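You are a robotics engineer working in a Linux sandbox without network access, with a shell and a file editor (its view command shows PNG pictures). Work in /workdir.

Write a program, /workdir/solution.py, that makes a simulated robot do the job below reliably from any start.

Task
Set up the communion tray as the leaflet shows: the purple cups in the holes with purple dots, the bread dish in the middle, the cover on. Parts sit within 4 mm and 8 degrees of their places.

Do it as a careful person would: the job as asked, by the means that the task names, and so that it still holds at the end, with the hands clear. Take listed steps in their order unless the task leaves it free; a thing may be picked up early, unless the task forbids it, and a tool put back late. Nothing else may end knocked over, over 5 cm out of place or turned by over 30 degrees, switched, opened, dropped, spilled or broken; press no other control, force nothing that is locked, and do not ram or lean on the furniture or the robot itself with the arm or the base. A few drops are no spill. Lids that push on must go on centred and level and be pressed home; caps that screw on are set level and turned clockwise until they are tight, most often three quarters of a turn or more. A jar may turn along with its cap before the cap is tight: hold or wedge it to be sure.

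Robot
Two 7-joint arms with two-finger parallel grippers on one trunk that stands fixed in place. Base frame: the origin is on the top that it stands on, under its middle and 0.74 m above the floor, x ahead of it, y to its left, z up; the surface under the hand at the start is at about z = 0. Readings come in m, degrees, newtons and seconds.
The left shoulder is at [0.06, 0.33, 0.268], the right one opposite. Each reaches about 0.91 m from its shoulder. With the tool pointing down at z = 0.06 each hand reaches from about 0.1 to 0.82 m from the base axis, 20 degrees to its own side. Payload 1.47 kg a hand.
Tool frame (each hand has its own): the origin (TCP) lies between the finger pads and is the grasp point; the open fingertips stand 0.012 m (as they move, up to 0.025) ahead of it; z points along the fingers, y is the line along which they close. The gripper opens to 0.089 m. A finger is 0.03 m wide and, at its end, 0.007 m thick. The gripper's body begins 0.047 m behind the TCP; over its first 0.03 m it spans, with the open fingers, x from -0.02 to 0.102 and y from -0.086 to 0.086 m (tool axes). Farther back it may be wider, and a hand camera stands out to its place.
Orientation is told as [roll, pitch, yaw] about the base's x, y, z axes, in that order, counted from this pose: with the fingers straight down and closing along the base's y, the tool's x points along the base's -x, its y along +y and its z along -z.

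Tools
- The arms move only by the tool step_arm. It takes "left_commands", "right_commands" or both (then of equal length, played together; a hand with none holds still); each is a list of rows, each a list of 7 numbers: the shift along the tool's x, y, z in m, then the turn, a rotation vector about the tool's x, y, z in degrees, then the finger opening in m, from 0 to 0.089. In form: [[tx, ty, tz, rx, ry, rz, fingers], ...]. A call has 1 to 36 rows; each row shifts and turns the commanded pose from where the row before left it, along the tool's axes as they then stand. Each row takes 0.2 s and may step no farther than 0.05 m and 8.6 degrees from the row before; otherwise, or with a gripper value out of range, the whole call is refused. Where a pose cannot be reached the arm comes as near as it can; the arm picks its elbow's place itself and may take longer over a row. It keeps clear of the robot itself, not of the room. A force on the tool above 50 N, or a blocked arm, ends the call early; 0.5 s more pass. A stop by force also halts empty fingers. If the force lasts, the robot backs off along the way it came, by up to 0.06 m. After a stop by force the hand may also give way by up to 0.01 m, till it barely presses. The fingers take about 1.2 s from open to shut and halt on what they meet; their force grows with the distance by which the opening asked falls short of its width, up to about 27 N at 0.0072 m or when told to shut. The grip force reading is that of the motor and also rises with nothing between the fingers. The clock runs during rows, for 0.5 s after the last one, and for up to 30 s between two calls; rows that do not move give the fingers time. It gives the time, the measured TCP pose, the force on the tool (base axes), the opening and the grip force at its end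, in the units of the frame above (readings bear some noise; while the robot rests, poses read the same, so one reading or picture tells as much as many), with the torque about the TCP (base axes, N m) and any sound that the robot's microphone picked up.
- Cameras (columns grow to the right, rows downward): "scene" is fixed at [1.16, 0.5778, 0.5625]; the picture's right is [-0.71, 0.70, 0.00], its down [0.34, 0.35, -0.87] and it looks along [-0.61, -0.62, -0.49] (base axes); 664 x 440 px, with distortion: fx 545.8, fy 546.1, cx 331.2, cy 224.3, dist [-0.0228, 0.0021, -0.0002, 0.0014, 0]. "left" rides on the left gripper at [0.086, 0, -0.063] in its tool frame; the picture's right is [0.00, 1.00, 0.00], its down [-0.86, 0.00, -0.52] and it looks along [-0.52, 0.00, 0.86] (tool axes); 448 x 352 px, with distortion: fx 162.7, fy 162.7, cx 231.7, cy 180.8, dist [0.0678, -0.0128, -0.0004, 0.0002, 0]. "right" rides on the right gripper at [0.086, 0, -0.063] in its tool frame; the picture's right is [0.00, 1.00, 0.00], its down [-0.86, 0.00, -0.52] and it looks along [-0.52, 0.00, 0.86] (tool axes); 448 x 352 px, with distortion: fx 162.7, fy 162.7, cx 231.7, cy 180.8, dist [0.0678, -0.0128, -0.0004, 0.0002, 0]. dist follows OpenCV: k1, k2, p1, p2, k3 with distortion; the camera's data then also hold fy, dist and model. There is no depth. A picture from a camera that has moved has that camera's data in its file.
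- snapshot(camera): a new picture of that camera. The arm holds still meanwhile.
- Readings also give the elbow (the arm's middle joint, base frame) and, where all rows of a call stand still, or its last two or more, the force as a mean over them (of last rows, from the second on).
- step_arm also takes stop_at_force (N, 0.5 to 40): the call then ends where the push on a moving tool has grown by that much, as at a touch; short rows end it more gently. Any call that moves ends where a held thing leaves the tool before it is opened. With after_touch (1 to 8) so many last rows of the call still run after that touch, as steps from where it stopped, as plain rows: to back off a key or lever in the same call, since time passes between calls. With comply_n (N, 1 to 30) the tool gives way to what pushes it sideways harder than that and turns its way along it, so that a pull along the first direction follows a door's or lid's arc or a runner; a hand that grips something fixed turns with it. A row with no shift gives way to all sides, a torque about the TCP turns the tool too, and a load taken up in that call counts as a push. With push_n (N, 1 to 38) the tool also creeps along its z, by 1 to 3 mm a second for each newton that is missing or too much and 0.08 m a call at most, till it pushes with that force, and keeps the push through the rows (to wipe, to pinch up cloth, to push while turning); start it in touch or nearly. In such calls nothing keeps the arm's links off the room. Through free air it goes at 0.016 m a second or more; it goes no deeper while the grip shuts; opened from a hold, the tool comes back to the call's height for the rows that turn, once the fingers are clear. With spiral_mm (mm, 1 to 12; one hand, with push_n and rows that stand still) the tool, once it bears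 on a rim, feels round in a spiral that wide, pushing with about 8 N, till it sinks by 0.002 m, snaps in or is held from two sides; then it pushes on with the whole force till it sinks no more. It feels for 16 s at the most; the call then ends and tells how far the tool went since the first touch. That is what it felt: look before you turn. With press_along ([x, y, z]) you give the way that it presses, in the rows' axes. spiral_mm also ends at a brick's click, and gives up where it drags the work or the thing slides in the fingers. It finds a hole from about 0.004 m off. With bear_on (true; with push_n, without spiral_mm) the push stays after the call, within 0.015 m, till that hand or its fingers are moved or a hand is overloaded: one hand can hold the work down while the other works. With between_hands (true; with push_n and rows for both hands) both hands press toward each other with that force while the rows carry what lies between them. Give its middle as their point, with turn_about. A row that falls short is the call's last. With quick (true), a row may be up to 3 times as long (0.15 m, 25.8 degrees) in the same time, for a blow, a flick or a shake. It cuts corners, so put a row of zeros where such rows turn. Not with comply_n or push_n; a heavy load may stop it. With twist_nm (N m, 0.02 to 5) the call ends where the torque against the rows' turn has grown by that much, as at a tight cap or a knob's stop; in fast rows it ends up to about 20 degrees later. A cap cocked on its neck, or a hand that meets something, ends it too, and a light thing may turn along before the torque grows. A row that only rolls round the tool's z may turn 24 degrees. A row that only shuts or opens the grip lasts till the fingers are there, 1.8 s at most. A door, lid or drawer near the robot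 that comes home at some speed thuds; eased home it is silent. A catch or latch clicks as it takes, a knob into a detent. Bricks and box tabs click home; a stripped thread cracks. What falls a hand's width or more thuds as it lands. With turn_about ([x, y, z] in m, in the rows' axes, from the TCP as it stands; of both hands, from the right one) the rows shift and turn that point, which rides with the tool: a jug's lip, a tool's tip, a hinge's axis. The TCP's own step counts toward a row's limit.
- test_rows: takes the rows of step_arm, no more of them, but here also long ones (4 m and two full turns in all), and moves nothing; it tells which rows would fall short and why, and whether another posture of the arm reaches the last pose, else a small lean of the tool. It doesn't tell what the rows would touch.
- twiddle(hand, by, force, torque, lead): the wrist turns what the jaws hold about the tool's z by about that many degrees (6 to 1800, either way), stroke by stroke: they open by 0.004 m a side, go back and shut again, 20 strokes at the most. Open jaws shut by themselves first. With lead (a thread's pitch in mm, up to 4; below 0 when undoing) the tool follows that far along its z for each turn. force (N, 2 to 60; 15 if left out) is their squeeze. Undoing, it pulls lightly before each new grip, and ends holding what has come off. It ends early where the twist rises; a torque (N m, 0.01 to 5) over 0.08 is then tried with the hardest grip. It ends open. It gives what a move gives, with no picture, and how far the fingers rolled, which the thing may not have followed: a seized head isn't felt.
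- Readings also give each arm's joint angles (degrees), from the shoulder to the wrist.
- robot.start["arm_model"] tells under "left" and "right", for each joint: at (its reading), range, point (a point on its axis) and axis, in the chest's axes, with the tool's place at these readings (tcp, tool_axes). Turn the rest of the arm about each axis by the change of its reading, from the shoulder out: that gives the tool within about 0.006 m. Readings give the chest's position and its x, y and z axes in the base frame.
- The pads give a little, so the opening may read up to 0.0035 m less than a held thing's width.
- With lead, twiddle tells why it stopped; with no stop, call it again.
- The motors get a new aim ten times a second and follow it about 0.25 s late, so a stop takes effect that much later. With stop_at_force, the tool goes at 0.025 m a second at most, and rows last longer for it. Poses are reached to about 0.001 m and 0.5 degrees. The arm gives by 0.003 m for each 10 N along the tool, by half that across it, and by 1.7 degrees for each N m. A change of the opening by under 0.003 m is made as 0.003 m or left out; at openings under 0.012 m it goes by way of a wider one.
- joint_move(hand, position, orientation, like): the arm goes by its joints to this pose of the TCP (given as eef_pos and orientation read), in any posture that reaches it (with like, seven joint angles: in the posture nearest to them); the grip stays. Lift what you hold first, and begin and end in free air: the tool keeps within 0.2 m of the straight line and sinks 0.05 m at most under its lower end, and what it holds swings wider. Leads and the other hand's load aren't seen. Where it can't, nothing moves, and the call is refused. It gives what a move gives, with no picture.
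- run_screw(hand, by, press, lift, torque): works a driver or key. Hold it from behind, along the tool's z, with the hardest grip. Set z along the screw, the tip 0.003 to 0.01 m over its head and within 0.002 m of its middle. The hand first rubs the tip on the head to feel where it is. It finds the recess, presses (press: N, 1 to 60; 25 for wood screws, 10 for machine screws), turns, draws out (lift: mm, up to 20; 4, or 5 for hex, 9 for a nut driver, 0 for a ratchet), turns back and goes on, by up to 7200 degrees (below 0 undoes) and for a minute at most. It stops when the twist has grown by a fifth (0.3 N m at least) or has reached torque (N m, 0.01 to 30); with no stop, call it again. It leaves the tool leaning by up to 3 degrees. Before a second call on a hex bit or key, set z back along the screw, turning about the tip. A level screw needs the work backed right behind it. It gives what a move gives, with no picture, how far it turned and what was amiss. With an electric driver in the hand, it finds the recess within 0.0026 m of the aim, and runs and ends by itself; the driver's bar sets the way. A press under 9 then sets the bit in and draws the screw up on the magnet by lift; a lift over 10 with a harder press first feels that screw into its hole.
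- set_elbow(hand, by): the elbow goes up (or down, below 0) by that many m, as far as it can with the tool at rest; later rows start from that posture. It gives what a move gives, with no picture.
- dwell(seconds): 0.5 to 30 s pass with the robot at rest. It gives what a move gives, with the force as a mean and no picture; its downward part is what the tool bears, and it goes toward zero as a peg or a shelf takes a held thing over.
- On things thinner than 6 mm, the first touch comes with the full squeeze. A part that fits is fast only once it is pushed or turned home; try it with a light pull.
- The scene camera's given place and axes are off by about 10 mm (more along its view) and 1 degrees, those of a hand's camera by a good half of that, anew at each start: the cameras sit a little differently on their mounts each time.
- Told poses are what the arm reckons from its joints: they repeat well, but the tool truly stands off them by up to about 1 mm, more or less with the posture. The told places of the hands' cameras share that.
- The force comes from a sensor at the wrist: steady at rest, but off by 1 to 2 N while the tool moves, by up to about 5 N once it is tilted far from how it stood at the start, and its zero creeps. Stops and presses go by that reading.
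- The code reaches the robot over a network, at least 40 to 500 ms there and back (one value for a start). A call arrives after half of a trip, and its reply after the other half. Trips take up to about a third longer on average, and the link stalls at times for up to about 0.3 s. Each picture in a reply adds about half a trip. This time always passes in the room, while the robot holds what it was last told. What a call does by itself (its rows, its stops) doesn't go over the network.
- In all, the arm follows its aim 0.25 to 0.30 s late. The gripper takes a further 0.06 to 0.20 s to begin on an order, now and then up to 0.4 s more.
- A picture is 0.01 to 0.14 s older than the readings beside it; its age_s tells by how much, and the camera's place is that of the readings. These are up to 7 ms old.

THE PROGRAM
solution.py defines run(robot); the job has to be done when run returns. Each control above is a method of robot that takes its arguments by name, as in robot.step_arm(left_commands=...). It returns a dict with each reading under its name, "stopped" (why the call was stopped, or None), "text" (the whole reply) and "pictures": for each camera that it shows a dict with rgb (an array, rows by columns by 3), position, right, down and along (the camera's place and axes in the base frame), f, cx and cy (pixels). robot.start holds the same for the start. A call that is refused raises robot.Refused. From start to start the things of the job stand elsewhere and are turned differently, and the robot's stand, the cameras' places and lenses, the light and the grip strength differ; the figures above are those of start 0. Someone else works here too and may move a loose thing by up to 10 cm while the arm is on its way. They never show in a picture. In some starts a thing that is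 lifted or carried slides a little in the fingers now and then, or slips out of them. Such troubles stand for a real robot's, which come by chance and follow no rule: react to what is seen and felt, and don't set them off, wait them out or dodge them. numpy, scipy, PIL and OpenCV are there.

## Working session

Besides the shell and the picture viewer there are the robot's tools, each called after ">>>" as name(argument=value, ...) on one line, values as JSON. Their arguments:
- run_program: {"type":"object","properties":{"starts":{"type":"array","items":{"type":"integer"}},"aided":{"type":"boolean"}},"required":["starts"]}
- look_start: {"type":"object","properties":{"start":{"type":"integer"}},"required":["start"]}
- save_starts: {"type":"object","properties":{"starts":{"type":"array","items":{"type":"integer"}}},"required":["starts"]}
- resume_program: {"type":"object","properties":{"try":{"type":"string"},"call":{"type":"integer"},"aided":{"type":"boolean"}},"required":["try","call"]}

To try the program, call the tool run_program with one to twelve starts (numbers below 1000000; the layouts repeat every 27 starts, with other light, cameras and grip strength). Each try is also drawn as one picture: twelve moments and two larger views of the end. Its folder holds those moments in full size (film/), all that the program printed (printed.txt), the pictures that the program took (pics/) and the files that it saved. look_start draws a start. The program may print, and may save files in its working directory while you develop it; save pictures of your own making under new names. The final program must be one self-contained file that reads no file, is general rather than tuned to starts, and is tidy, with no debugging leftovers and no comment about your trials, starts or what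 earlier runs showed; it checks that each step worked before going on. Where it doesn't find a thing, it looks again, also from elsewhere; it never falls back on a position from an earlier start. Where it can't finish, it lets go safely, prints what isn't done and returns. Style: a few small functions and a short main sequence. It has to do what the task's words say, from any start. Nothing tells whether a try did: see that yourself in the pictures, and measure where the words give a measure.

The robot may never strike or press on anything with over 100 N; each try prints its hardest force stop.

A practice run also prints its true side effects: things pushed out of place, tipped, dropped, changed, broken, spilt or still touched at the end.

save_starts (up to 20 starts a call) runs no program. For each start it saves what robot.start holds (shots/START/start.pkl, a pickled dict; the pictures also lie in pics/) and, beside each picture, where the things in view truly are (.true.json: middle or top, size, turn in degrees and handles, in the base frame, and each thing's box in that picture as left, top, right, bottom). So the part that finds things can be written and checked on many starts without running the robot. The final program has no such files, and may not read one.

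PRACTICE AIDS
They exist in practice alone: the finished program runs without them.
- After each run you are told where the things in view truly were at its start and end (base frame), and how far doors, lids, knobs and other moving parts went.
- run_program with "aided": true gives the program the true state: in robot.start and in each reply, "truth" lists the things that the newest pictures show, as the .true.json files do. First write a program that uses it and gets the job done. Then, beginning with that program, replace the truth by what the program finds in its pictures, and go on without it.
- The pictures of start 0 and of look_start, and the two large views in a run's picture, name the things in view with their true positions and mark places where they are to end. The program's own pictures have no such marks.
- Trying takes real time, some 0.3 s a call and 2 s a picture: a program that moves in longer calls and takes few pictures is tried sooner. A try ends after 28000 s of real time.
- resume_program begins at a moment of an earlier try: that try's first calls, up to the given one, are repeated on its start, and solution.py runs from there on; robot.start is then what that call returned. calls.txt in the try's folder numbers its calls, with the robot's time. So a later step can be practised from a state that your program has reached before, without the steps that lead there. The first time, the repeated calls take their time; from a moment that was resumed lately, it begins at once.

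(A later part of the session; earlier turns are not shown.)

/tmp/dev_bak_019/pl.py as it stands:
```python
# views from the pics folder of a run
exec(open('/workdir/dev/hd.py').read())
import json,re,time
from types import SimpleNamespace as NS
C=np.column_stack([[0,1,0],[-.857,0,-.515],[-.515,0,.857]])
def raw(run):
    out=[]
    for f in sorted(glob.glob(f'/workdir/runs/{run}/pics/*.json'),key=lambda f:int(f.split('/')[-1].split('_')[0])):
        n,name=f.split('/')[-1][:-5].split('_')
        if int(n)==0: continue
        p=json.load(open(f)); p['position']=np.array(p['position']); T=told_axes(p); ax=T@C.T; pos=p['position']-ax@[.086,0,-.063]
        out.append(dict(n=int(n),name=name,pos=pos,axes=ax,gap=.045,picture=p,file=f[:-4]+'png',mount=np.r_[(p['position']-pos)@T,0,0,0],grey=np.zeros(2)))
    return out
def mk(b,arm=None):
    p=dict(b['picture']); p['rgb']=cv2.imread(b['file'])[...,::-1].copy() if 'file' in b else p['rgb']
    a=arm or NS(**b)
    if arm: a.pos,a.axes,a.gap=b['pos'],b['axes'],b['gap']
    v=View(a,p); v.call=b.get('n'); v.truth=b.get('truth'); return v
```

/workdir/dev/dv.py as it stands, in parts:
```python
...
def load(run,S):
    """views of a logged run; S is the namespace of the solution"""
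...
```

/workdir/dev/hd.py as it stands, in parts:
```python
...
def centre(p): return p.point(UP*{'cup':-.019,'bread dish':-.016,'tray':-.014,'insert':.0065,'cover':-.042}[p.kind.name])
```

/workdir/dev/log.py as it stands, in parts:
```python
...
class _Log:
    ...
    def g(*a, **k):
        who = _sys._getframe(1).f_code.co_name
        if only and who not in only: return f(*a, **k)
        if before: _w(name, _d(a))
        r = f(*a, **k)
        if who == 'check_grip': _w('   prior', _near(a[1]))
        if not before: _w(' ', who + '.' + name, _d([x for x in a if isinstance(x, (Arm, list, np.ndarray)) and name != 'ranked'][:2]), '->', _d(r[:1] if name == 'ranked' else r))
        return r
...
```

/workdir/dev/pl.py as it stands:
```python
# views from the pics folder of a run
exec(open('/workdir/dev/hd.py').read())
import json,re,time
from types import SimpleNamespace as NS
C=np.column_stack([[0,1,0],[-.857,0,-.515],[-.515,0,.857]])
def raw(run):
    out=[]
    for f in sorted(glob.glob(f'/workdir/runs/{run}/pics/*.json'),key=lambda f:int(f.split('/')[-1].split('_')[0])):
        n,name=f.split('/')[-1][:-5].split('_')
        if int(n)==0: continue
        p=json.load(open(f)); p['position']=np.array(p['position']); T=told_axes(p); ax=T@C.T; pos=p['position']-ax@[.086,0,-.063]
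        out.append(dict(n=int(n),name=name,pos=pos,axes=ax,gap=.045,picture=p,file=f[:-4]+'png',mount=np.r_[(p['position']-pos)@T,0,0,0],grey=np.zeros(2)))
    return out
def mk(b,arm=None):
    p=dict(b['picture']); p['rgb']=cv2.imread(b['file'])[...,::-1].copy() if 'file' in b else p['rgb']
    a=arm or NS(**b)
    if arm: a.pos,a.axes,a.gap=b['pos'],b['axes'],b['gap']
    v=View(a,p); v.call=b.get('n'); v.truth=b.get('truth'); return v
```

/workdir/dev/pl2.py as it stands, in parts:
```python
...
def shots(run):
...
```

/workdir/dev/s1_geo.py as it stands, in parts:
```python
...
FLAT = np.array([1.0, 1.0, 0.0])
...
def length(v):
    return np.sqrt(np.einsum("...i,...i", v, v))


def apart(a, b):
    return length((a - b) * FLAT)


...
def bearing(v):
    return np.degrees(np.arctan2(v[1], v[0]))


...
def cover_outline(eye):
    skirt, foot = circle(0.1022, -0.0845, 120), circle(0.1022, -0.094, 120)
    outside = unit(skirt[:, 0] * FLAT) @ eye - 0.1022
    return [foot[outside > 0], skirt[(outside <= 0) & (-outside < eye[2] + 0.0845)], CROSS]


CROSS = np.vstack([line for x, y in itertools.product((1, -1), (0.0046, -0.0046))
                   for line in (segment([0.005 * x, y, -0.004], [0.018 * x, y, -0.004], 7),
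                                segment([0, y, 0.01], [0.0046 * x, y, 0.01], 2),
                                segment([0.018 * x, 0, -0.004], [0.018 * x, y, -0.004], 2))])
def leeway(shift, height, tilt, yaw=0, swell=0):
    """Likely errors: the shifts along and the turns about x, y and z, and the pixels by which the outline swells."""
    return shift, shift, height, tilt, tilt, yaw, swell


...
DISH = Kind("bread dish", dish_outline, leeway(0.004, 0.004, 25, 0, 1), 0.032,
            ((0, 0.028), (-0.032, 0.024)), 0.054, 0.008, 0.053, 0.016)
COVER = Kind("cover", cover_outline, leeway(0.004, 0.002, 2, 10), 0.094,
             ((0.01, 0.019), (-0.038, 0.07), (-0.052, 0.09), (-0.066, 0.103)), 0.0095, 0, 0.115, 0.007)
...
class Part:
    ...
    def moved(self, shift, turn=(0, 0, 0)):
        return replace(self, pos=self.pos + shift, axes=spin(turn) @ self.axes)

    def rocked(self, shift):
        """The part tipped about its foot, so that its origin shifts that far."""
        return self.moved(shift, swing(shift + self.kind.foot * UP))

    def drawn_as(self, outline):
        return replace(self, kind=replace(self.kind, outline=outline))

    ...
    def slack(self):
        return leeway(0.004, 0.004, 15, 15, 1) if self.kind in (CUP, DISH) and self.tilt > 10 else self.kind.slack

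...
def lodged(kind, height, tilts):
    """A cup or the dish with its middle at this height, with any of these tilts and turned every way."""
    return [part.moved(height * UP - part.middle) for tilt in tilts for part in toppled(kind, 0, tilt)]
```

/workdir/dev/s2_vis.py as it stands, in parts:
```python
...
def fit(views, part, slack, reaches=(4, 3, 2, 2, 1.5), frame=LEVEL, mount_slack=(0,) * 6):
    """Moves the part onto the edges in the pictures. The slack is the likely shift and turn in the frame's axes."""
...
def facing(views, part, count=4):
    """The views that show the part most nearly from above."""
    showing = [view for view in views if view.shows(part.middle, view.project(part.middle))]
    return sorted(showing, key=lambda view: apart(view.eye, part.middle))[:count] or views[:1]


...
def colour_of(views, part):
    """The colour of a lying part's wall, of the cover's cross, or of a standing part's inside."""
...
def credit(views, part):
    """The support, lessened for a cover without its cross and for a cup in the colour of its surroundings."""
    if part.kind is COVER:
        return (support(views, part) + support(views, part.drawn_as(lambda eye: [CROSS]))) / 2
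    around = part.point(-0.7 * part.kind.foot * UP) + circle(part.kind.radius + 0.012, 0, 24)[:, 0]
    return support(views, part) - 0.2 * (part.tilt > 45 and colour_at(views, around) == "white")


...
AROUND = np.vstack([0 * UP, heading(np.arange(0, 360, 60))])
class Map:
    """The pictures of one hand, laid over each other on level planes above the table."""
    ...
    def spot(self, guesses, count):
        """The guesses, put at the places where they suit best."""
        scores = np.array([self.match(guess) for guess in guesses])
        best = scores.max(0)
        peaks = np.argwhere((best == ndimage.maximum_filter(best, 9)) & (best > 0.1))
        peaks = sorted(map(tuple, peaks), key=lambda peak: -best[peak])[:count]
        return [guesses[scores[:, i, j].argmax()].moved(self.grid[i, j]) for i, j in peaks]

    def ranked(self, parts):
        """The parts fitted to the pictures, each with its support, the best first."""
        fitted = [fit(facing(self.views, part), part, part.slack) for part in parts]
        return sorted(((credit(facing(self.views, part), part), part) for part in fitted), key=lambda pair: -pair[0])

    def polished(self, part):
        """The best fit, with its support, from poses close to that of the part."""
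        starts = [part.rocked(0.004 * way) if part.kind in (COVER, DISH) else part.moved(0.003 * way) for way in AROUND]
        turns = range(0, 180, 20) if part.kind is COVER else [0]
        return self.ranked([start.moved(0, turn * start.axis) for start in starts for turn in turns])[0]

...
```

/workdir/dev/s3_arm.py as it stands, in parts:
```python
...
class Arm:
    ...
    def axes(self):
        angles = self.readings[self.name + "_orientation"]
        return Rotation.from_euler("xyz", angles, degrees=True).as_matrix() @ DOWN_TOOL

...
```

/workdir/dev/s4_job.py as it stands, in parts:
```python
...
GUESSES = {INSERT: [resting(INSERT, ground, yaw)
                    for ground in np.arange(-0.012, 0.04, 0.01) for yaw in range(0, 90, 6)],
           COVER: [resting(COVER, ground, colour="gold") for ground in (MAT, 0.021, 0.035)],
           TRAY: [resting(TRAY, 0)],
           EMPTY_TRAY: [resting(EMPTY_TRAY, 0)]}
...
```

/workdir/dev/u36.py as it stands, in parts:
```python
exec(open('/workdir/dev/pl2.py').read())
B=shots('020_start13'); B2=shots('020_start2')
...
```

View /workdir/v/a.png

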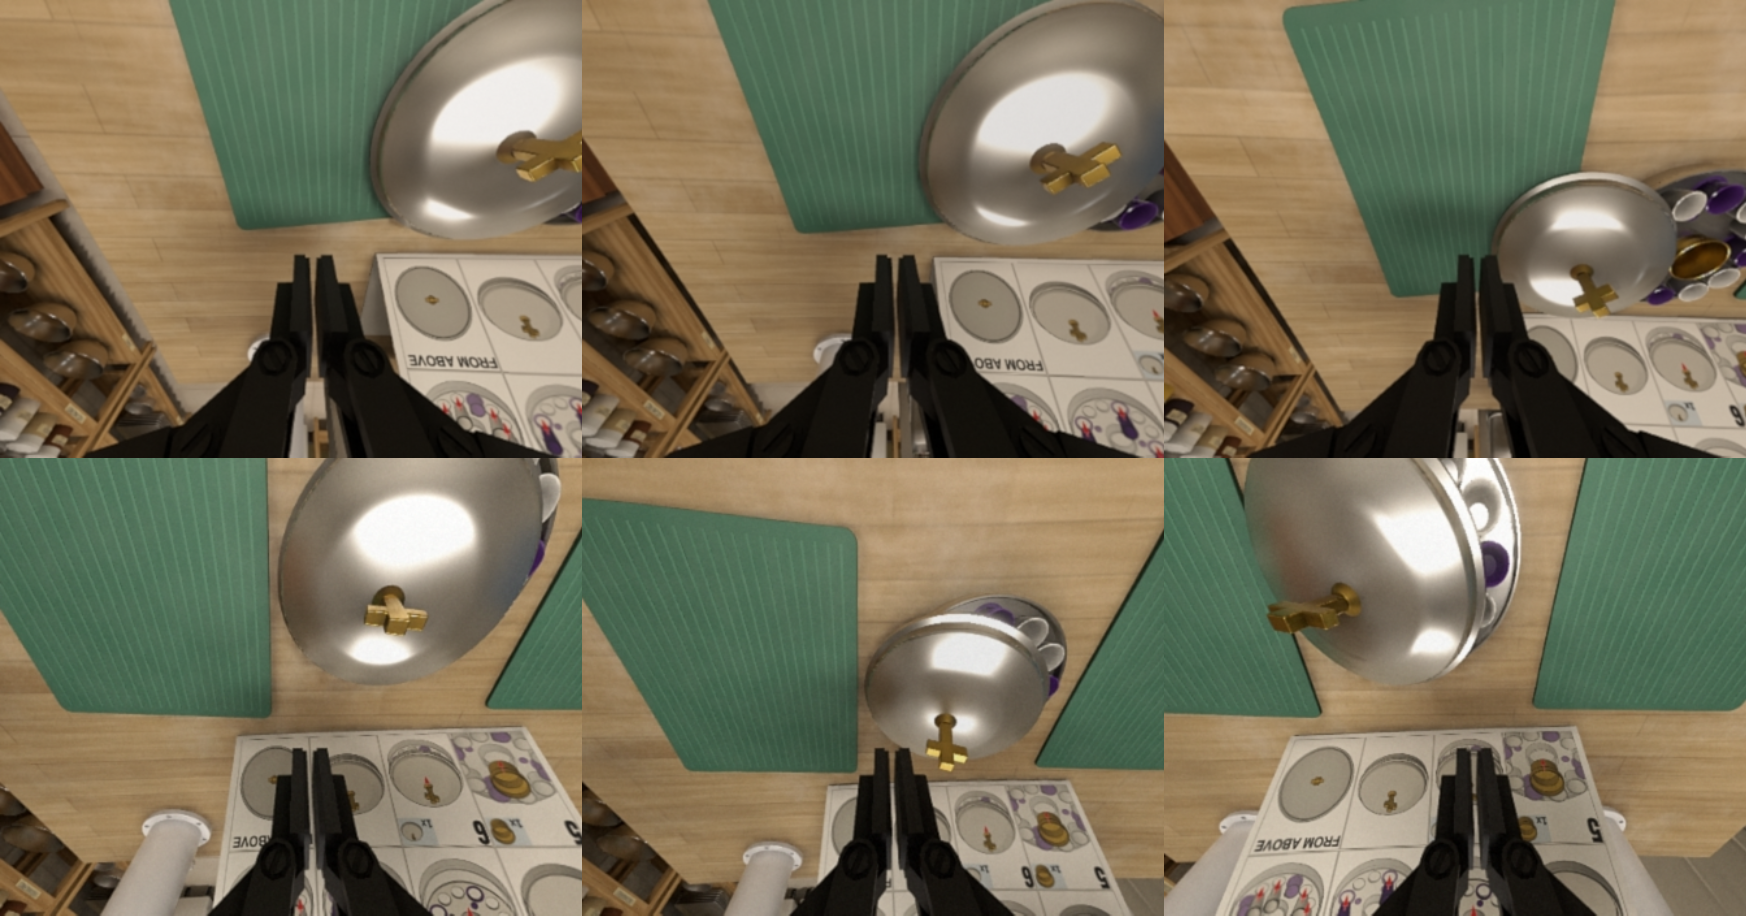

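```bash
cd /workdir/dev; cat > u37.py <<'E'
# cover cases: single views (find) and pairs (inspect)
exec(open('/workdir/dev/pl2.py').read())
CS=[]
for run in('020_start2','020_start9','020_start13'):
    B=shots(run); txt=open(f'/workdir/runs/{run}/log.txt').read()
    ks=sorted(B)
    seen=set()
    for m in re.finditer(r'#(\d+)   (find|inspect).polished \[\] -> \[[\d.]+ <gold cover',txt):
        n=int(m.group(1))
        if n in seen: continue
        seen.add(n); k=[k for k in ks if k<n][-(1 if m.group(2)=='find' else 2):]
        t=[o for b in k for o in B[b]['truth'] if 'cover' in o['name']]
        CS.append(dict(run=run,n=n,views=[{a:b for a,b in B[b].items() if a!='truth'} for b in k],truth=t[0] if t else None))
pickle.dump(CS,open('covers.pkl','wb'))
import collections
print(collections.Counter((c['run'],len(c['views']),c['truth'] and (tuple(c['truth']['centre']),c['truth']['tilt'])) for c in CS))
E
python3 u37.py
cat > u38.py <<'E'
exec(open('/workdir/dev/pl2.py').read()); cv2.setNumThreads(1)
CS=pickle.load(open('covers.pkl','rb'))
WIDE=leeway(.006,.006,8,10)
def rim_outline(eye): return cover_outline(eye)[:2]
def crowned(self,cover):
    views=facing(self.views,cover); out=[]
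    rims=[fit(views,cover.drawn_as(rim_outline).rocked(.015*way),WIDE,(12,9,7,5,4,3,2)) for way in AROUND]
    for rim in rims:
        crosses=[rim.drawn_as(lambda eye:[CROSS]).moved(-rim.pos*FLAT,turn*rim.axis) for turn in range(0,180,15)]
        for c in [c for c in self.spot(crosses,60) if apart(c.pos,rim.pos)<.02][:2]:
            out.append(replace(c,kind=COVER,pos=rim.pos).rocked(c.pos-rim.pos))
    return out
def rank(self,parts,reach=(4,3,2,2,1.5)):
    F=[fit(facing(self.views,p),p,WIDE,reach) for p in parts]
    return max([(credit(facing(self.views,p),p),p) for p in F],key=lambda x:x[0],default=(0,None))
def A(ch,g): return rank(ch,crowned(ch,g))
def Bf(ch,g): return rank(ch,[g.rocked(r*w).moved(0,t*g.axis) for r in(.007,.016) for w in AROUND for t in range(0,180,20)],(9,7,5,4,3,2,1.5))
for i in eval(sys.argv[1]):
    c=CS[i]; V=[mk(b) for b in c['views']]; t=c['truth']; line=f"{i} {c['run'][9:]} n{len(V)} t{t and t['tilt']}"
    if t: line+=f" off{apart(V[0].eye,np.array(t['centre'])):.2f}"
    ch=Map(V); G=[g for _,g in ch.ranked(ch.spot(GUESSES[COVER],3))]
    for f in eval(sys.argv[2]):
        t0=time.process_time(); s,p=max([f(ch,g) for g in G],key=lambda x:x[0])
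        line+=f" | {time.process_time()-t0:.1f}s {s:.2f}"
        if p: line+=f" t{p.tilt:.0f} {colour_of(V,p)} "+(f"d{length(centre(p)-t['centre'])*1000:.0f} y{(bearing(p.axes[:,0])-t['yaw']+90)%180-90:.0f}" if t else '')
    print(line,flush=True)
E
(python3 u38.py "range(0,len(CS),14)" "A,Bf" > /tmp/a1.txt &  python3 u38.py "range(7,len(CS),14)" "A,Bf" > /tmp/a2.txt; wait); cat /tmp/a1.txt /tmp/a2.txt | sort -n
```

```text
Counter({('020_start13', 1, ((0.463, 0.125, 0.076), 11)): 286, ('020_start2', 1, ((0.497, 0.017, 0.076), 15)): 58, ('020_start2', 1, ((0.477, 0.139, 0.076), 11)): 38, ('020_start2', 2, ((0.497, 0.017, 0.076), 15)): 7, ('020_start2', 2, ((0.446, 0.257, 0.058), 0)): 4, ('020_start9', 1, ((0.446, 0.059, 0.075), 10)): 4, ('020_start9', 2, ((0.463, 0.182, 0.058), 0)): 4, ('020_start2', 2, ((0.477, 0.139, 0.076), 11)): 3, ('020_start9', 2, ((0.446, 0.059, 0.075), 10)): 3, ('020_start9', 1, ((0.463, 0.182, 0.058), 0)): 3, ('020_start2', 2, ((0.446, 0.255, 0.058), 0)): 2, ('020_start2', 1, ((0.446, 0.257, 0.058), 0)): 2, ('020_start9', 2, ((0.462, 0.188, 0.058), 0)): 2, ('020_start13', 2, ((0.441, 0.284, 0.058), 0)): 2, ('020_start2', 1, ((0.446, 0.255, 0.058), 0)): 1, ('020_start9', 1, ((0.462, 0.188, 0.058), 0)): 1, ('020_start9', 1, ((0.448, -0.079, 0.073), 0)): 1, ('020_start9', 2, ((0.448, -0.079, 0.073), 0)): 1, ('020_start13', 1, ((0.441, 0.284, 0.058), 0)): 1, ('020_start13', 2, ((0.463, 0.125, 0.076), 11)): 1})
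0 2 n1 t0 off0.06 | 1.2s 0.72 t1 gold d1 y0 | 4.1s 0.72 t1 gold d1 y-0
7 2 n1 t11 off0.32 | 1.3s 0.42 t19 None d155 y-15 | 4.0s 0.37 t16 None d153 y34
14 2 n1 t11 off0.27 | 1.1s 0.51 t14 gold d179 y-80 | 3.7s 0.52 t3 white d168 y39
21 2 n1 t11 off0.42 | 0.9s 0.57 t12 None d175 y-9 | 3.7s 0.61 t19 white d169 y-30
28 2 n1 t11 off0.19 | 0.9s 0.30 t5 None d181 y-22 | 3.5s 0.39 t10 gold d4 y3
35 2 n1 t11 off0.41 | 0.8s 0.35 t3 None d308 y-22 | 3.7s 0.37 t6 None d307 y-23
42 2 n2 t11 off0.07 | 1.8s 0.60 t10 gold d1 y-1 | 7.2s 0.43 t7 gold d6 y3
49 2 n2 t0 off0.07 | 1.8s 0.71 t1 gold d2 y-1 | 7.3s 0.71 t1 gold d2 y-1
56 2 n1 t15 off0.07 | 1.1s 0.55 t16 None d4 y1 | 3.8s 0.42 t15 white d30 y40
63 2 n1 t15 off0.16 | 0.9s 0.00 | 3.4s 0.52 t15 gold d7 y-81
70 2 n1 t15 off0.10 | 1.1s 0.50 t16 None d21 y-88 | 3.8s 0.45 t10 None d15 y-88
77 2 n1 t15 off0.17 | 0.9s 0.47 t11 gold d16 y55 | 3.6s 0.59 t4 gold d18 y57
84 2 n1 t15 off0.53 | 0.8s 0.30 t1 None d476 y-85 | 3.8s 0.31 t1 None d477 y-84
91 2 n1 t15 off0.23 | 1.1s 0.37 t16 None d184 y-89 | 3.8s 0.35 t4 None d252 y-89
98 2 n1 t15 off0.07 | 1.2s 0.68 t14 None d1 y1 | 3.9s 0.39 t5 white d20 y16
105 2 n1 t15 off0.16 | 0.9s 0.45 t16 gold d13 y-82 | 3.8s 0.52 t14 gold d7 y-64
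112 2 n1 t15 off0.10 | 1.2s 0.54 t16 None d21 y83 | 4.0s 0.45 t3 gold d10 y15
119 9 n1 t10 off0.21 | 1.1s 0.56 t12 gold d2 y-17 | 3.9s 0.63 t0 gold d13 y49
126 9 n2 t0 off0.06 | 1.8s 0.73 t1 gold d1 y-0 | 7.3s 0.73 t1 gold d1 y-0
133 9 n2 t0 off0.06 | 1.7s 0.74 t1 gold d2 y-1 | 7.0s 0.74 t1 gold d2 y-1
140 13 n1 t11 off0.33 | 1.1s 0.51 t2 None d188 y53 | 3.9s 0.51 t4 None d188 y50
147 13 n1 t11 off0.20 | 1.2s 0.53 t11 gold d127 y49 | 3.9s 0.59 t9 gold d127 y56
154 13 n1 t11 off0.38 | 1.1s 0.33 t3 None d330 y47 | 4.0s 0.33 t1 None d330 y46
161 13 n1 t11 off0.14 | 1.1s 0.68 t16 gold d6 y2 | 3.9s 0.49 t11 gold d13 y13
168 13 n1 t11 off0.43 | 0.9s 0.38 t6 None d337 y52 | 4.0s 0.37 t5 None d338 y51
175 13 n1 t11 off0.27 | 1.1s 0.46 t14 None d197 y-45 | 3.9s 0.36 t13 purple d204 y-17
182 13 n1 t11 off0.64 | 0.9s 0.34 t7 None d588 y47 | 4.0s 0.34 t3 None d586 y47
189 13 n1 t11 off0.30 | 0.9s 0.34 t2 None d205 y51 | 4.2s 0.32 t6 None d203 y52
196 13 n1 t11 off0.18 | 1.2s 0.40 t11 None d9 y22 | 4.0s 0.57 t10 gold d12 y18
203 13 n1 t11 off0.58 | 1.3s 0.42 t18 None d444 y44 | 4.1s 0.37 t8 None d561 y47
210 13 n1 t11 off0.16 | 0.9s 0.00 | 3.7s 0.38 t9 gold d7 y66
217 13 n1 t11 off0.33 | 1.2s 0.48 t12 None d168 y38 | 4.0s 0.49 t1 None d184 y60
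224 13 n1 t11 off0.27 | 1.0s 0.44 t15 purple d199 y-48 | 3.8s 0.48 t10 None d137 y-66
231 13 n1 t11 off0.64 | 0.8s 0.31 t13 None d592 y49 | 3.8s 0.32 t15 None d592 y48
238 13 n1 t11 off0.26 | 1.2s 0.43 t22 None d320 y47 | 4.0s 0.38 t4 None d305 y45
245 13 n1 t11 off0.07 | 1.2s 0.60 t10 gold d7 y-0 | 3.8s 0.46 t4 None d11 y1
252 13 n1 t11 off0.47 | 0.8s 0.27 t19 None d455 y48 | 4.0s 0.29 t10 None d445 y48
259 13 n1 t11 off0.14 | 1.1s 0.70 t15 gold d6 y1 | 4.0s 0.48 t6 gold d27 y2
266 13 n1 t11 off0.37 | 1.2s 0.50 t2 None d183 y29 | 4.0s 0.50 t5 None d187 y35
273 13 n1 t11 off0.35 | 0.9s 0.33 t8 None d311 y43 | 3.9s 0.33 t3 None d237 y49
280 13 n1 t11 off0.05 | 1.2s 0.55 t13 gold d4 y-3 | 4.0s 0.48 t3 gold d145 y7
287 13 n1 t11 off0.27 | 0.8s 0.35 t6 None d288 y45 | 3.7s 0.44 t26 None d275 y38
294 13 n1 t11 off0.18 | 1.2s 0.54 t19 gold d7 y20 | 3.8s 0.50 t8 gold d9 y-2
301 13 n1 t11 off0.58 | 1.1s 0.37 t6 None d561 y47 | 4.0s 0.37 t7 None d561 y48
308 13 n1 t11 off0.21 | 1.0s 0.33 t12 None d204 y52 | 3.9s 0.40 t9 gold d10 y45
315 13 n1 t11 off0.43 | 0.8s 0.47 t5 white d515 y50 | 3.8s 0.48 t5 white d515 y51
322 13 n1 t11 off0.38 | 1.2s 0.35 t8 None d385 y46 | 4.0s 0.32 t1 None d330 y46
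329 13 n1 t11 off0.06 | 1.2s 0.57 t10 gold d6 y3 | 3.9s 0.44 t1 gold d145 y44
336 13 n1 t11 off0.30 | 0.9s 0.34 t3 None d206 y52 | 4.0s 0.29 t3 None d205 y57
343 13 n1 t11 off0.21 | 1.2s 0.60 t12 gold d129 y59 | 4.0s 0.56 t4 gold d129 y50
350 13 n1 t11 off0.60 | 1.0s 0.35 t0 None d576 y46 | 4.0s 0.36 t0 None d577 y46
357 13 n1 t11 off0.20 | 1.2s 0.51 t10 gold d126 y48 | 4.0s 0.59 t9 gold d127 y56
364 13 n1 t11 off0.06 | 1.3s 0.69 t10 gold d7 y-1 | 4.1s 0.46 t8 white d41 y-27
371 13 n1 t11 off0.41 | 1.3s 0.33 t4 None d453 y45 | 4.0s 0.33 t4 None d448 y46
378 13 n1 t11 off0.16 | 0.9s 0.00 | 4.0s 0.39 t8 gold d18 y46
385 13 n1 t11 off0.33 | 1.1s 0.47 t18 None d163 y62 | 4.0s 0.51 t9 None d173 y51
392 13 n1 t11 off0.27 | 1.1s 0.45 t14 white d174 y-52 | 4.0s 0.50 t9 None d136 y-66
399 13 n1 t11 off0.64 | 1.0s 0.34 t14 None d592 y49 | 3.7s 0.33 t14 None d592 y49
406 13 n1 t11 off0.26 | 1.1s 0.43 t22 None d318 y49 | 4.2s 0.41 t1 None d302 y46
413 13 n1 t11 off0.07 | 1.2s 0.61 t10 gold d7 y3 | 3.9s 0.49 t4 gold d12 y2
420 13 n1 t11 off0.47 | 0.9s 0.29 t13 None d471 y45 | 4.1s 0.28 t11 None d493 y41
```

```bash
cd /workdir/dev; cat > u39.py <<'E'
exec(open('/workdir/dev/pl2.py').read()); cv2.setNumThreads(1)
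CS=pickle.load(open('covers.pkl','rb'))
Part.slack=property(lambda s:leeway(.004,.004,15,15,s.kind.slack[6]) if s.tilt>(4 if s.kind is COVER else 10) else s.kind.slack)
G={}
for c in CS:
    if len(c['views'])==1 and c['truth'] and c['truth']['tilt']>5:
        b=c['views'][0]; G.setdefault((c['run'],b['name'],tuple(c['truth']['centre'])),{})[tuple(b['pos'].round(2))]=(b,c['truth'])
for key,d in G.items():
    t=list(d.values())[0][1]; V=sorted([mk(b) for b,_ in d.values()],key=lambda v:apart(v.eye,np.array(t['centre'])))
    for sel in ([0,1,2,3,4,5],[0,2,4],[1,2,3],[0,1]):
        W=[V[i] for i in sel if i<len(V)]
        t0=time.process_time(); ch=Map(W)
        R=ch.ranked(ch.spot([p for h in(.066,.074) for p in lodged(COVER,h,(5,10,15))],3)); R=sorted([ch.polished(p) for s,p in R],key=lambda x:-x[0])
        print(key[0][4:],key[1],t['tilt'],[round(float(apart(v.eye,np.array(t['centre']))),2) for v in W],f'{time.process_time()-t0:.0f}s',[f"{s:.2f} t{p.tilt:.0f} {colour_of(facing(W,p),p)} d{length(centre(p)-t['centre'])*1000:.0f} y{(bearing(p.axes[:,0])-t['yaw']+90)%180-90:.0f}" for s,p in R[:2]],flush=True)
E
python3 u39.py
```

```text
start2 left 11 [0.07, 0.12, 0.17, 0.19, 0.22, 0.27] 8s ['0.67 t10 gold d1 y-1', '0.42 t10 white d163 y-4']
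start2 left 11 [0.07, 0.17, 0.22] 6s ['0.66 t8 gold d7 y-0', '0.36 t4 gold d16 y-11']
start2 left 11 [0.12, 0.17, 0.19] 4s ['0.66 t11 gold d1 y-2', '0.34 t16 white d12 y79']
start2 left 11 [0.07, 0.12] 4s ['0.43 t7 gold d4 y1', '0.31 t10 white d24 y0']
start2 right 11 [0.07, 0.07, 0.17, 0.22, 0.27, 0.35] 8s ['0.52 t8 gold d6 y-0', '0.37 t8 white d162 y-19']
start2 right 11 [0.07, 0.17, 0.27] 5s ['0.41 t8 gold d3 y-19', '0.37 t6 white d18 y-48']
start2 right 11 [0.07, 0.17, 0.22] 6s ['0.51 t10 gold d4 y-2', '0.34 t7 None d18 y87']
start2 right 11 [0.07, 0.07] 4s ['0.64 t10 gold d2 y1', '0.34 t7 white d24 y-81']
start2 right 15 [0.06, 0.07, 0.08, 0.1, 0.16, 0.17] 9s ['0.64 t14 gold d1 y-1', '0.30 t15 None d16 y14']
start2 right 15 [0.06, 0.08, 0.16] 6s ['0.69 t14 gold d2 y-0', '0.34 t7 white d14 y-31']
start2 right 15 [0.07, 0.08, 0.1] 6s ['0.57 t14 gold d1 y0', '0.37 t15 gold d7 y-0']
start2 right 15 [0.06, 0.07] 4s ['0.69 t14 gold d1 y0', '0.33 t16 white d61 y85']
start2 left 15 [0.06, 0.07, 0.1, 0.15, 0.17, 0.23] 9s ['0.62 t14 gold d1 y-0', '0.34 t21 None d15 y-61']
start2 left 15 [0.06, 0.1, 0.17] 6s ['0.60 t14 gold d2 y-0', '0.38 t20 None d15 y-54']
start2 left 15 [0.07, 0.1, 0.15] 6s ['0.57 t14 gold d1 y-0', '0.30 t16 None d15 y-10']
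start2 left 15 [0.06, 0.07] 5s ['0.68 t14 gold d1 y-0', '0.41 t13 gold d14 y-16']
start9 left 10 [0.06, 0.07, 0.16, 0.21] 8s ['0.71 t10 gold d1 y0', '0.47 t8 gold d3 y-1']
start9 left 10 [0.06, 0.16] 5s ['0.43 t8 gold d8 y-14', '0.42 t8 gold d3 y-1']
start9 left 10 [0.07, 0.16, 0.21] 6s ['0.67 t10 gold d2 y1', '0.53 t11 gold d8 y2']
start9 left 10 [0.06, 0.07] 5s ['0.48 t9 gold d9 y22', '0.39 t12 gold d13 y-21']
start13 left 11 [0.05, 0.06, 0.14, 0.16, 0.17, 0.17] 9s ['0.40 t14 None d7 y-0', '0.34 t15 gold d13 y6']
start13 left 11 [0.05, 0.14, 0.17] 6s ['0.70 t11 gold d3 y-1', '0.35 t12 white d11 y27']
start13 left 11 [0.06, 0.14, 0.16] 6s ['0.39 t12 gold d7 y19', '0.33 t16 white d17 y49']
start13 left 11 [0.05, 0.06] 5s ['0.61 t11 gold d3 y-3', '0.40 t6 None d6 y9']
start13 right 11 [0.06, 0.06, 0.07, 0.18, 0.21, 0.27] 9s ['0.37 t14 gold d13 y11', '0.33 t13 white d138 y14']
start13 right 11 [0.06, 0.07, 0.21] 6s ['0.61 t11 gold d1 y-2', '0.39 t11 gold d8 y-2']
start13 right 11 [0.06, 0.07, 0.18] 6s ['0.43 t7 None d8 y-4', '0.38 t15 gold d14 y6']
start13 right 11 [0.06, 0.06] 5s ['0.44 t14 gold d13 y3', '0.44 t16 white d18 y73']
```

```bash
cd /workdir/dev; cat > p1.py <<'E'
Part.slack=property(lambda s:leeway(.004,.004,15,15,s.kind.slack[6]) if s.tilt>(4 if s.kind is COVER else 10) else s.kind.slack)
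def variants(self,part):
    if part.kind is not COVER: return [part.rocked(0.004 * way) if part.kind is DISH else part.moved(0.003 * way) for way in AROUND]
    crosses=[part.drawn_as(lambda eye:[CROSS]).moved(-part.pos*FLAT,turn*part.axis) for turn in range(0,180,15)]
    near=[c for c in self.spot(crosses,60) if apart(c.pos,part.pos)<.02][:3]
    return [replace(part,axes=c.axes).rocked(c.pos-part.pos) for c in near]+[part.moved(0,5*way) for way in AROUND]+[part.moved(d*part.axis) for d in(-.007,.007)]
def polished(self,part):
    best=(-1,part)
    while True:
        new=self.ranked(variants(self,best[1]))[0]
        if new[0]<best[0]+.02: return max(best,new,key=lambda x:x[0])
        best=new
Map.polished=polished
E
sed -i 's/^Part.slack=.*/exec(open("p1.py").read())/' u39.py; python3 u39.py > /tmp/a1.txt &
cat > u40.py <<'E'
exec(open('/workdir/dev/pl2.py').read()); cv2.setNumThreads(1)
CS=pickle.load(open('covers.pkl','rb')); old=Map.polished
exec(open('p1.py').read())
for i,c in enumerate(CS):
    t=c['truth']
    if not t or (t['tilt']>5 and (len(c['views'])==1 and (i%3 or apart(c['views'][0]['pos'],np.array(t['centre']))>.13))): continue
    V=[mk(b) for b in c['views']]; line=f"{i} {c['run'][9:]} n{len(V)} t{t['tilt']} off{apart(V[0].eye,np.array(t['centre'])):.2f}"
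    ch=Map(V); G=[g for _,g in ch.ranked(ch.spot(GUESSES[COVER],3))]
    for f in (old,polished):
        t0=time.process_time(); s,p=max([f(ch,g) for g in G],key=lambda x:x[0])
        line+=f" | {time.process_time()-t0:.1f}s {s:.2f} t{p.tilt:.0f} {colour_of(V,p)} d{length(centre(p)-t['centre'])*1000:.0f} y{(bearing(p.axes[:,0])-t['yaw']+90)%180-90:.0f}"
    print(line,flush=True)
E
python3 u40.py; wait; cat /tmp/a1.txt
```

```text
0 2 n1 t0 off0.06 | 1.3s 0.72 t1 gold d1 y-1 | 0.9s 0.72 t1 gold d1 y0
1 2 n2 t0 off0.06 | 2.4s 0.70 t1 gold d1 y0 | 1.1s 0.70 t1 gold d2 y0
2 2 n2 t0 off0.06 | 2.4s 0.68 t1 gold d2 y0 | 2.0s 0.68 t1 gold d2 y0
3 2 n1 t11 off0.12 | 1.3s 0.39 t3 gold d20 y2 | 1.2s 0.68 t12 gold d14 y-1
6 2 n1 t11 off0.07 | 1.3s 0.44 t2 gold d178 y-22 | 0.9s 0.67 t8 gold d6 y0
15 2 n1 t11 off0.07 | 1.3s 0.41 t2 None d17 y-25 | 1.0s 0.65 t9 gold d2 y0
27 2 n1 t11 off0.12 | 1.3s 0.39 t3 gold d19 y-3 | 1.0s 0.66 t11 gold d1 y-2
39 2 n2 t11 off0.07 | 2.5s 0.35 t2 white d16 y-45 | 1.6s 0.35 t2 white d16 y-46
42 2 n2 t11 off0.07 | 2.5s 0.33 t2 white d16 y-49 | 2.1s 0.36 t13 gold d22 y3
43 2 n2 t11 off0.06 | 2.6s 0.33 t3 white d15 y-36 | 1.4s 0.34 t2 white d16 y-45
44 2 n1 t0 off0.15 | 1.3s 0.63 t3 None d304 y-89 | 1.1s 0.68 t4 purple d305 y-77
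45 2 n2 t0 off0.06 | 2.4s 0.68 t1 gold d2 y1 | 1.5s 0.68 t1 gold d1 y1
46 2 n2 t0 off0.06 | 2.5s 0.71 t1 gold d1 y2 | 1.5s 0.71 t1 gold d2 y2
47 2 n1 t0 off0.19 | 1.4s 0.61 t1 gold d2 y-2 | 1.0s 0.58 t4 None d300 y55
48 2 n2 t0 off0.06 | 2.5s 0.71 t1 gold d1 y-0 | 1.1s 0.71 t1 gold d1 y-1
49 2 n2 t0 off0.07 | 2.6s 0.72 t1 gold d2 y-2 | 1.2s 0.71 t1 gold d2 y-1
51 2 n1 t15 off0.16 | 1.3s 0.44 t4 white d27 y78 | 1.0s 0.49 t10 gold d30 y-60
54 2 n2 t15 off0.07 | 2.4s 0.29 t1 white d18 y77 | 1.8s 0.29 t13 white d17 y-17
57 2 n1 t15 off0.16 | 1.3s 0.44 t4 white d26 y57 | 0.8s 0.38 t3 white d27 y90
60 2 n2 t15 off0.06 | 2.4s 0.29 t1 white d18 y76 | 1.4s 0.33 t8 white d17 y-8
63 2 n1 t15 off0.16 | 1.3s 0.46 t4 white d26 y54 | 0.8s 0.38 t4 white d27 y86
66 2 n2 t15 off0.06 | 2.5s 0.28 t1 white d18 y76 | 2.0s 0.33 t14 white d30 y-2
69 2 n1 t15 off0.16 | 1.3s 0.42 t4 white d26 y63 | 0.9s 0.49 t12 gold d26 y-85
72 2 n2 t15 off0.06 | 2.4s 0.26 t0 white d19 y80 | 1.5s 0.35 t7 white d16 y-5
75 2 n1 t15 off0.16 | 1.3s 0.45 t4 white d26 y58 | 0.7s 0.36 t2 white d30 y-87
87 2 n1 t15 off0.15 | 1.3s 0.35 t1 white d52 y-45 | 0.6s 0.35 t5 None d21 y-85
99 2 n1 t15 off0.16 | 1.3s 0.43 t5 white d26 y72 | 0.6s 0.42 t4 white d27 y84
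102 2 n2 t15 off0.06 | 2.4s 0.28 t3 white d18 y-67 | 1.2s 0.28 t3 white d18 y-67
105 2 n1 t15 off0.16 | 1.2s 0.43 t4 white d26 y57 | 1.1s 0.43 t14 white d18 y62
108 2 n2 t15 off0.07 | 2.3s 0.29 t0 white d19 y75 | 1.5s 0.31 t13 white d25 y-6
111 2 n1 t15 off0.16 | 1.2s 0.45 t4 white d27 y55 | 0.7s 0.45 t8 None d12 y-86
114 2 n2 t15 off0.07 | 2.2s 0.29 t1 white d18 y74 | 1.8s 0.34 t13 None d14 y-10
115 9 n1 t0 off0.07 | 1.2s 0.71 t1 gold d2 y1 | 1.0s 0.71 t1 gold d1 y1
116 9 n2 t0 off0.06 | 2.3s 0.74 t1 gold d1 y0 | 2.0s 0.74 t1 gold d1 y0
117 9 n2 t0 off0.06 | 2.4s 0.71 t1 gold d1 y1 | 1.1s 0.71 t1 gold d1 y1
120 9 n2 t10 off0.06 | 2.4s 0.44 t4 purple d169 y84 | 1.5s 0.65 t10 gold d1 y1
123 9 n2 t10 off0.06 | 2.4s 0.37 t2 gold d141 y27 | 1.6s 0.71 t10 gold d1 y0
124 9 n2 t10 off0.06 | 2.4s 0.36 t2 gold d141 y28 | 1.4s 0.67 t10 gold d1 y1
125 9 n1 t0 off0.12 | 1.3s 0.59 t1 gold d1 y0 | 0.6s 0.59 t1 gold d1 y1
126 9 n2 t0 off0.06 | 2.3s 0.73 t1 gold d1 y-1 | 1.4s 0.73 t1 gold d1 y-0
127 9 n1 t0 off0.07 | 1.3s 0.69 t1 gold d1 y-0 | 0.9s 0.70 t1 gold d1 y-0
128 9 n2 t0 off0.06 | 2.2s 0.73 t1 gold d1 y1 | 1.2s 0.73 t1 gold d0 y1
129 9 n1 t0 off0.07 | 1.3s 0.72 t1 gold d2 y0 | 0.8s 0.71 t0 gold d2 y0
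130 9 n2 t0 off0.06 | 2.2s 0.73 t1 gold d1 y-1 | 1.1s 0.73 t1 gold d1 y0
131 9 n2 t0 off0.06 | 1.8s 0.71 t1 gold d1 y1 | 0.9s 0.71 t1 gold d1 y1
132 9 n1 t0 off0.07 | 1.2s 0.74 t1 gold d2 y0 | 0.9s 0.74 t1 gold d2 y0
133 9 n2 t0 off0.06 | 2.2s 0.75 t1 gold d2 y-1 | 1.1s 0.73 t1 gold d2 y-1
134 13 n1 t0 off0.05 | 1.2s 0.73 t0 gold d2 y-1 | 0.8s 0.73 t0 gold d2 y-1
135 13 n2 t0 off0.05 | 2.2s 0.58 t1 gold d3 y0 | 1.0s 0.61 t1 gold d2 y-1
136 13 n2 t0 off0.05 | 2.2s 0.61 t0 gold d2 y-1 | 1.5s 0.59 t1 gold d3 y-0
138 13 n1 t11 off0.14 | 1.2s 0.40 t3 gold d16 y-0 | 1.1s 0.70 t11 gold d3 y0
141 13 n1 t11 off0.06 | 1.2s 0.45 t1 gold d142 y45 | 0.8s 0.53 t10 gold d3 y2
144 13 n1 t11 off0.16 | 1.2s 0.36 t4 gold d25 y67 | 0.7s 0.39 t11 gold d27 y47
150 13 n1 t11 off0.18 | 1.2s 0.38 t5 gold d20 y7 | 0.8s 0.48 t6 gold d26 y34
195 13 n1 t11 off0.07 | 1.2s 0.44 t2 gold d144 y43 | 1.0s 0.59 t9 gold d7 y4
207 13 n2 t11 off0.06 | 2.1s 0.37 t1 gold d141 y26 | 1.5s 0.61 t11 gold d2 y-3
210 13 n1 t11 off0.16 | 1.1s 0.37 t5 gold d25 y66 | 0.5s 0.37 t9 gold d12 y46
222 13 n1 t11 off0.18 | 1.1s 0.40 t2 gold d22 y23 | 0.8s 0.44 t18 white d15 y19
234 13 n1 t11 off0.16 | 1.1s 0.36 t4 gold d19 y67 | 0.6s 0.38 t8 gold d7 y46
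246 13 n1 t11 off0.18 | 1.1s 0.41 t6 gold d26 y30 | 0.8s 0.42 t15 gold d24 y48
258 13 n1 t11 off0.16 | 1.1s 0.37 t1 white d27 y-34 | 0.5s 0.38 t9 gold d30 y48
270 13 n1 t11 off0.18 | 1.1s 0.40 t2 gold d22 y23 | 0.8s 0.47 t4 gold d25 y35
282 13 n1 t11 off0.16 | 1.1s 0.36 t4 gold d25 y-73 | 0.5s 0.37 t7 gold d16 y47
294 13 n1 t11 off0.18 | 1.1s 0.39 t2 gold d22 y23 | 0.9s 0.46 t15 white d36 y7
306 13 n1 t11 off0.16 | 1.1s 0.37 t5 gold d25 y87 | 0.5s 0.37 t10 gold d12 y46
318 13 n1 t11 off0.18 | 1.1s 0.39 t5 gold d20 y9 | 0.7s 0.41 t6 None d185 y52
330 13 n1 t11 off0.16 | 1.1s 0.37 t1 white d27 y6 | 0.5s 0.39 t11 gold d27 y47
342 13 n1 t11 off0.18 | 1.1s 0.41 t5 gold d20 y9 | 1.0s 0.54 t13 gold d8 y22
354 13 n1 t11 off0.16 | 1.1s 0.37 t3 gold d25 y48 | 0.5s 0.39 t10 gold d28 y47
366 13 n1 t11 off0.18 | 1.1s 0.40 t2 gold d23 y23 | 1.1s 0.42 t6 white d27 y67
378 13 n1 t11 off0.16 | 1.1s 0.37 t3 white d28 y86 | 0.6s 0.39 t6 gold d8 y45
390 13 n1 t11 off0.18 | 1.1s 0.39 t2 None d23 y24 | 0.6s 0.48 t14 gold d12 y25
402 13 n1 t11 off0.16 | 1.1s 0.37 t4 gold d20 y85 | 0.6s 0.40 t10 gold d27 y47
414 13 n1 t11 off0.18 | 1.2s 0.39 t2 gold d21 y33 | 0.6s 0.41 t6 None d189 y52
start2 left 11 [0.07, 0.12, 0.17, 0.19, 0.22, 0.27] 7s ['0.66 t10 gold d1 y-1', '0.66 t10 gold d1 y-1']
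start2 left 11 [0.07, 0.17, 0.22] 4s ['0.69 t8 gold d7 y0', '0.65 t9 gold d2 y0']
start2 left 11 [0.12, 0.17, 0.19] 4s ['0.66 t11 gold d1 y-2', '0.63 t12 gold d13 y-2']
start2 left 11 [0.07, 0.12] 3s ['0.66 t10 gold d1 y-1', '0.29 t8 white d22 y-30']
start2 right 11 [0.07, 0.07, 0.17, 0.22, 0.27, 0.35] 6s ['0.64 t10 gold d1 y1', '0.37 t9 white d162 y-20']
start2 right 11 [0.07, 0.17, 0.27] 5s ['0.67 t9 gold d1 y0', '0.67 t9 gold d1 y0']
start2 right 11 [0.07, 0.17, 0.22] 5s ['0.59 t10 gold d1 y1', '0.45 t12 None d15 y57']
start2 right 11 [0.07, 0.07] 3s ['0.64 t10 gold d2 y0', '0.34 t7 white d24 y-69']
start2 right 15 [0.06, 0.07, 0.08, 0.1, 0.16, 0.17] 7s ['0.63 t14 gold d1 y-0', '0.25 t13 white d53 y-79']
start2 right 15 [0.06, 0.08, 0.16] 5s ['0.69 t14 gold d2 y-0', '0.47 t7 white d17 y6']
start2 right 15 [0.07, 0.08, 0.1] 5s ['0.58 t14 gold d1 y-1', '0.57 t14 gold d1 y0']
start2 right 15 [0.06, 0.07] 4s ['0.69 t14 gold d1 y0', '0.52 t37 white d60 y62']
start2 left 15 [0.06, 0.07, 0.1, 0.15, 0.17, 0.23] 7s ['0.62 t14 gold d1 y-0', '0.62 t14 gold d1 y-0']
start2 left 15 [0.06, 0.1, 0.17] 5s ['0.59 t14 gold d2 y-0', '0.59 t14 gold d2 y-0']
start2 left 15 [0.07, 0.1, 0.15] 6s ['0.58 t14 gold d1 y-0', '0.58 t14 gold d1 y-0']
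start2 left 15 [0.06, 0.07] 4s ['0.68 t14 gold d1 y-1', '0.68 t14 gold d1 y-0']
start9 left 10 [0.06, 0.07, 0.16, 0.21] 5s ['0.72 t10 gold d1 y0', '0.71 t10 gold d1 y0']
start9 left 10 [0.06, 0.16] 4s ['0.69 t10 gold d1 y-0', '0.69 t9 gold d1 y-0']
start9 left 10 [0.07, 0.16, 0.21] 5s ['0.69 t10 gold d2 y1', '0.69 t10 gold d2 y1']
start9 left 10 [0.06, 0.07] 4s ['0.74 t10 gold d1 y0', '0.74 t10 gold d1 y1']
start13 left 11 [0.05, 0.06, 0.14, 0.16, 0.17, 0.17] 6s ['0.65 t10 gold d2 y-0', '0.65 t10 gold d2 y0']
start13 left 11 [0.05, 0.14, 0.17] 4s ['0.69 t11 gold d2 y-1', '0.38 t25 white d56 y-46']
start13 left 11 [0.06, 0.14, 0.16] 4s ['0.63 t11 gold d2 y1', '0.35 t13 white d17 y50']
start13 left 11 [0.05, 0.06] 3s ['0.61 t11 gold d2 y-3', '0.61 t11 gold d3 y-2']
start13 right 11 [0.06, 0.06, 0.07, 0.18, 0.21, 0.27] 6s ['0.63 t10 gold d6 y-2', '0.34 t10 white d136 y49']
start13 right 11 [0.06, 0.07, 0.21] 4s ['0.61 t10 gold d6 y1', '0.61 t11 gold d1 y-3']
start13 right 11 [0.06, 0.07, 0.18] 5s ['0.61 t11 gold d2 y-3', '0.60 t11 gold d1 y-2']
start13 right 11 [0.06, 0.06] 3s ['0.73 t11 gold d6 y-2', '0.53 t10 white d29 y-35']
```

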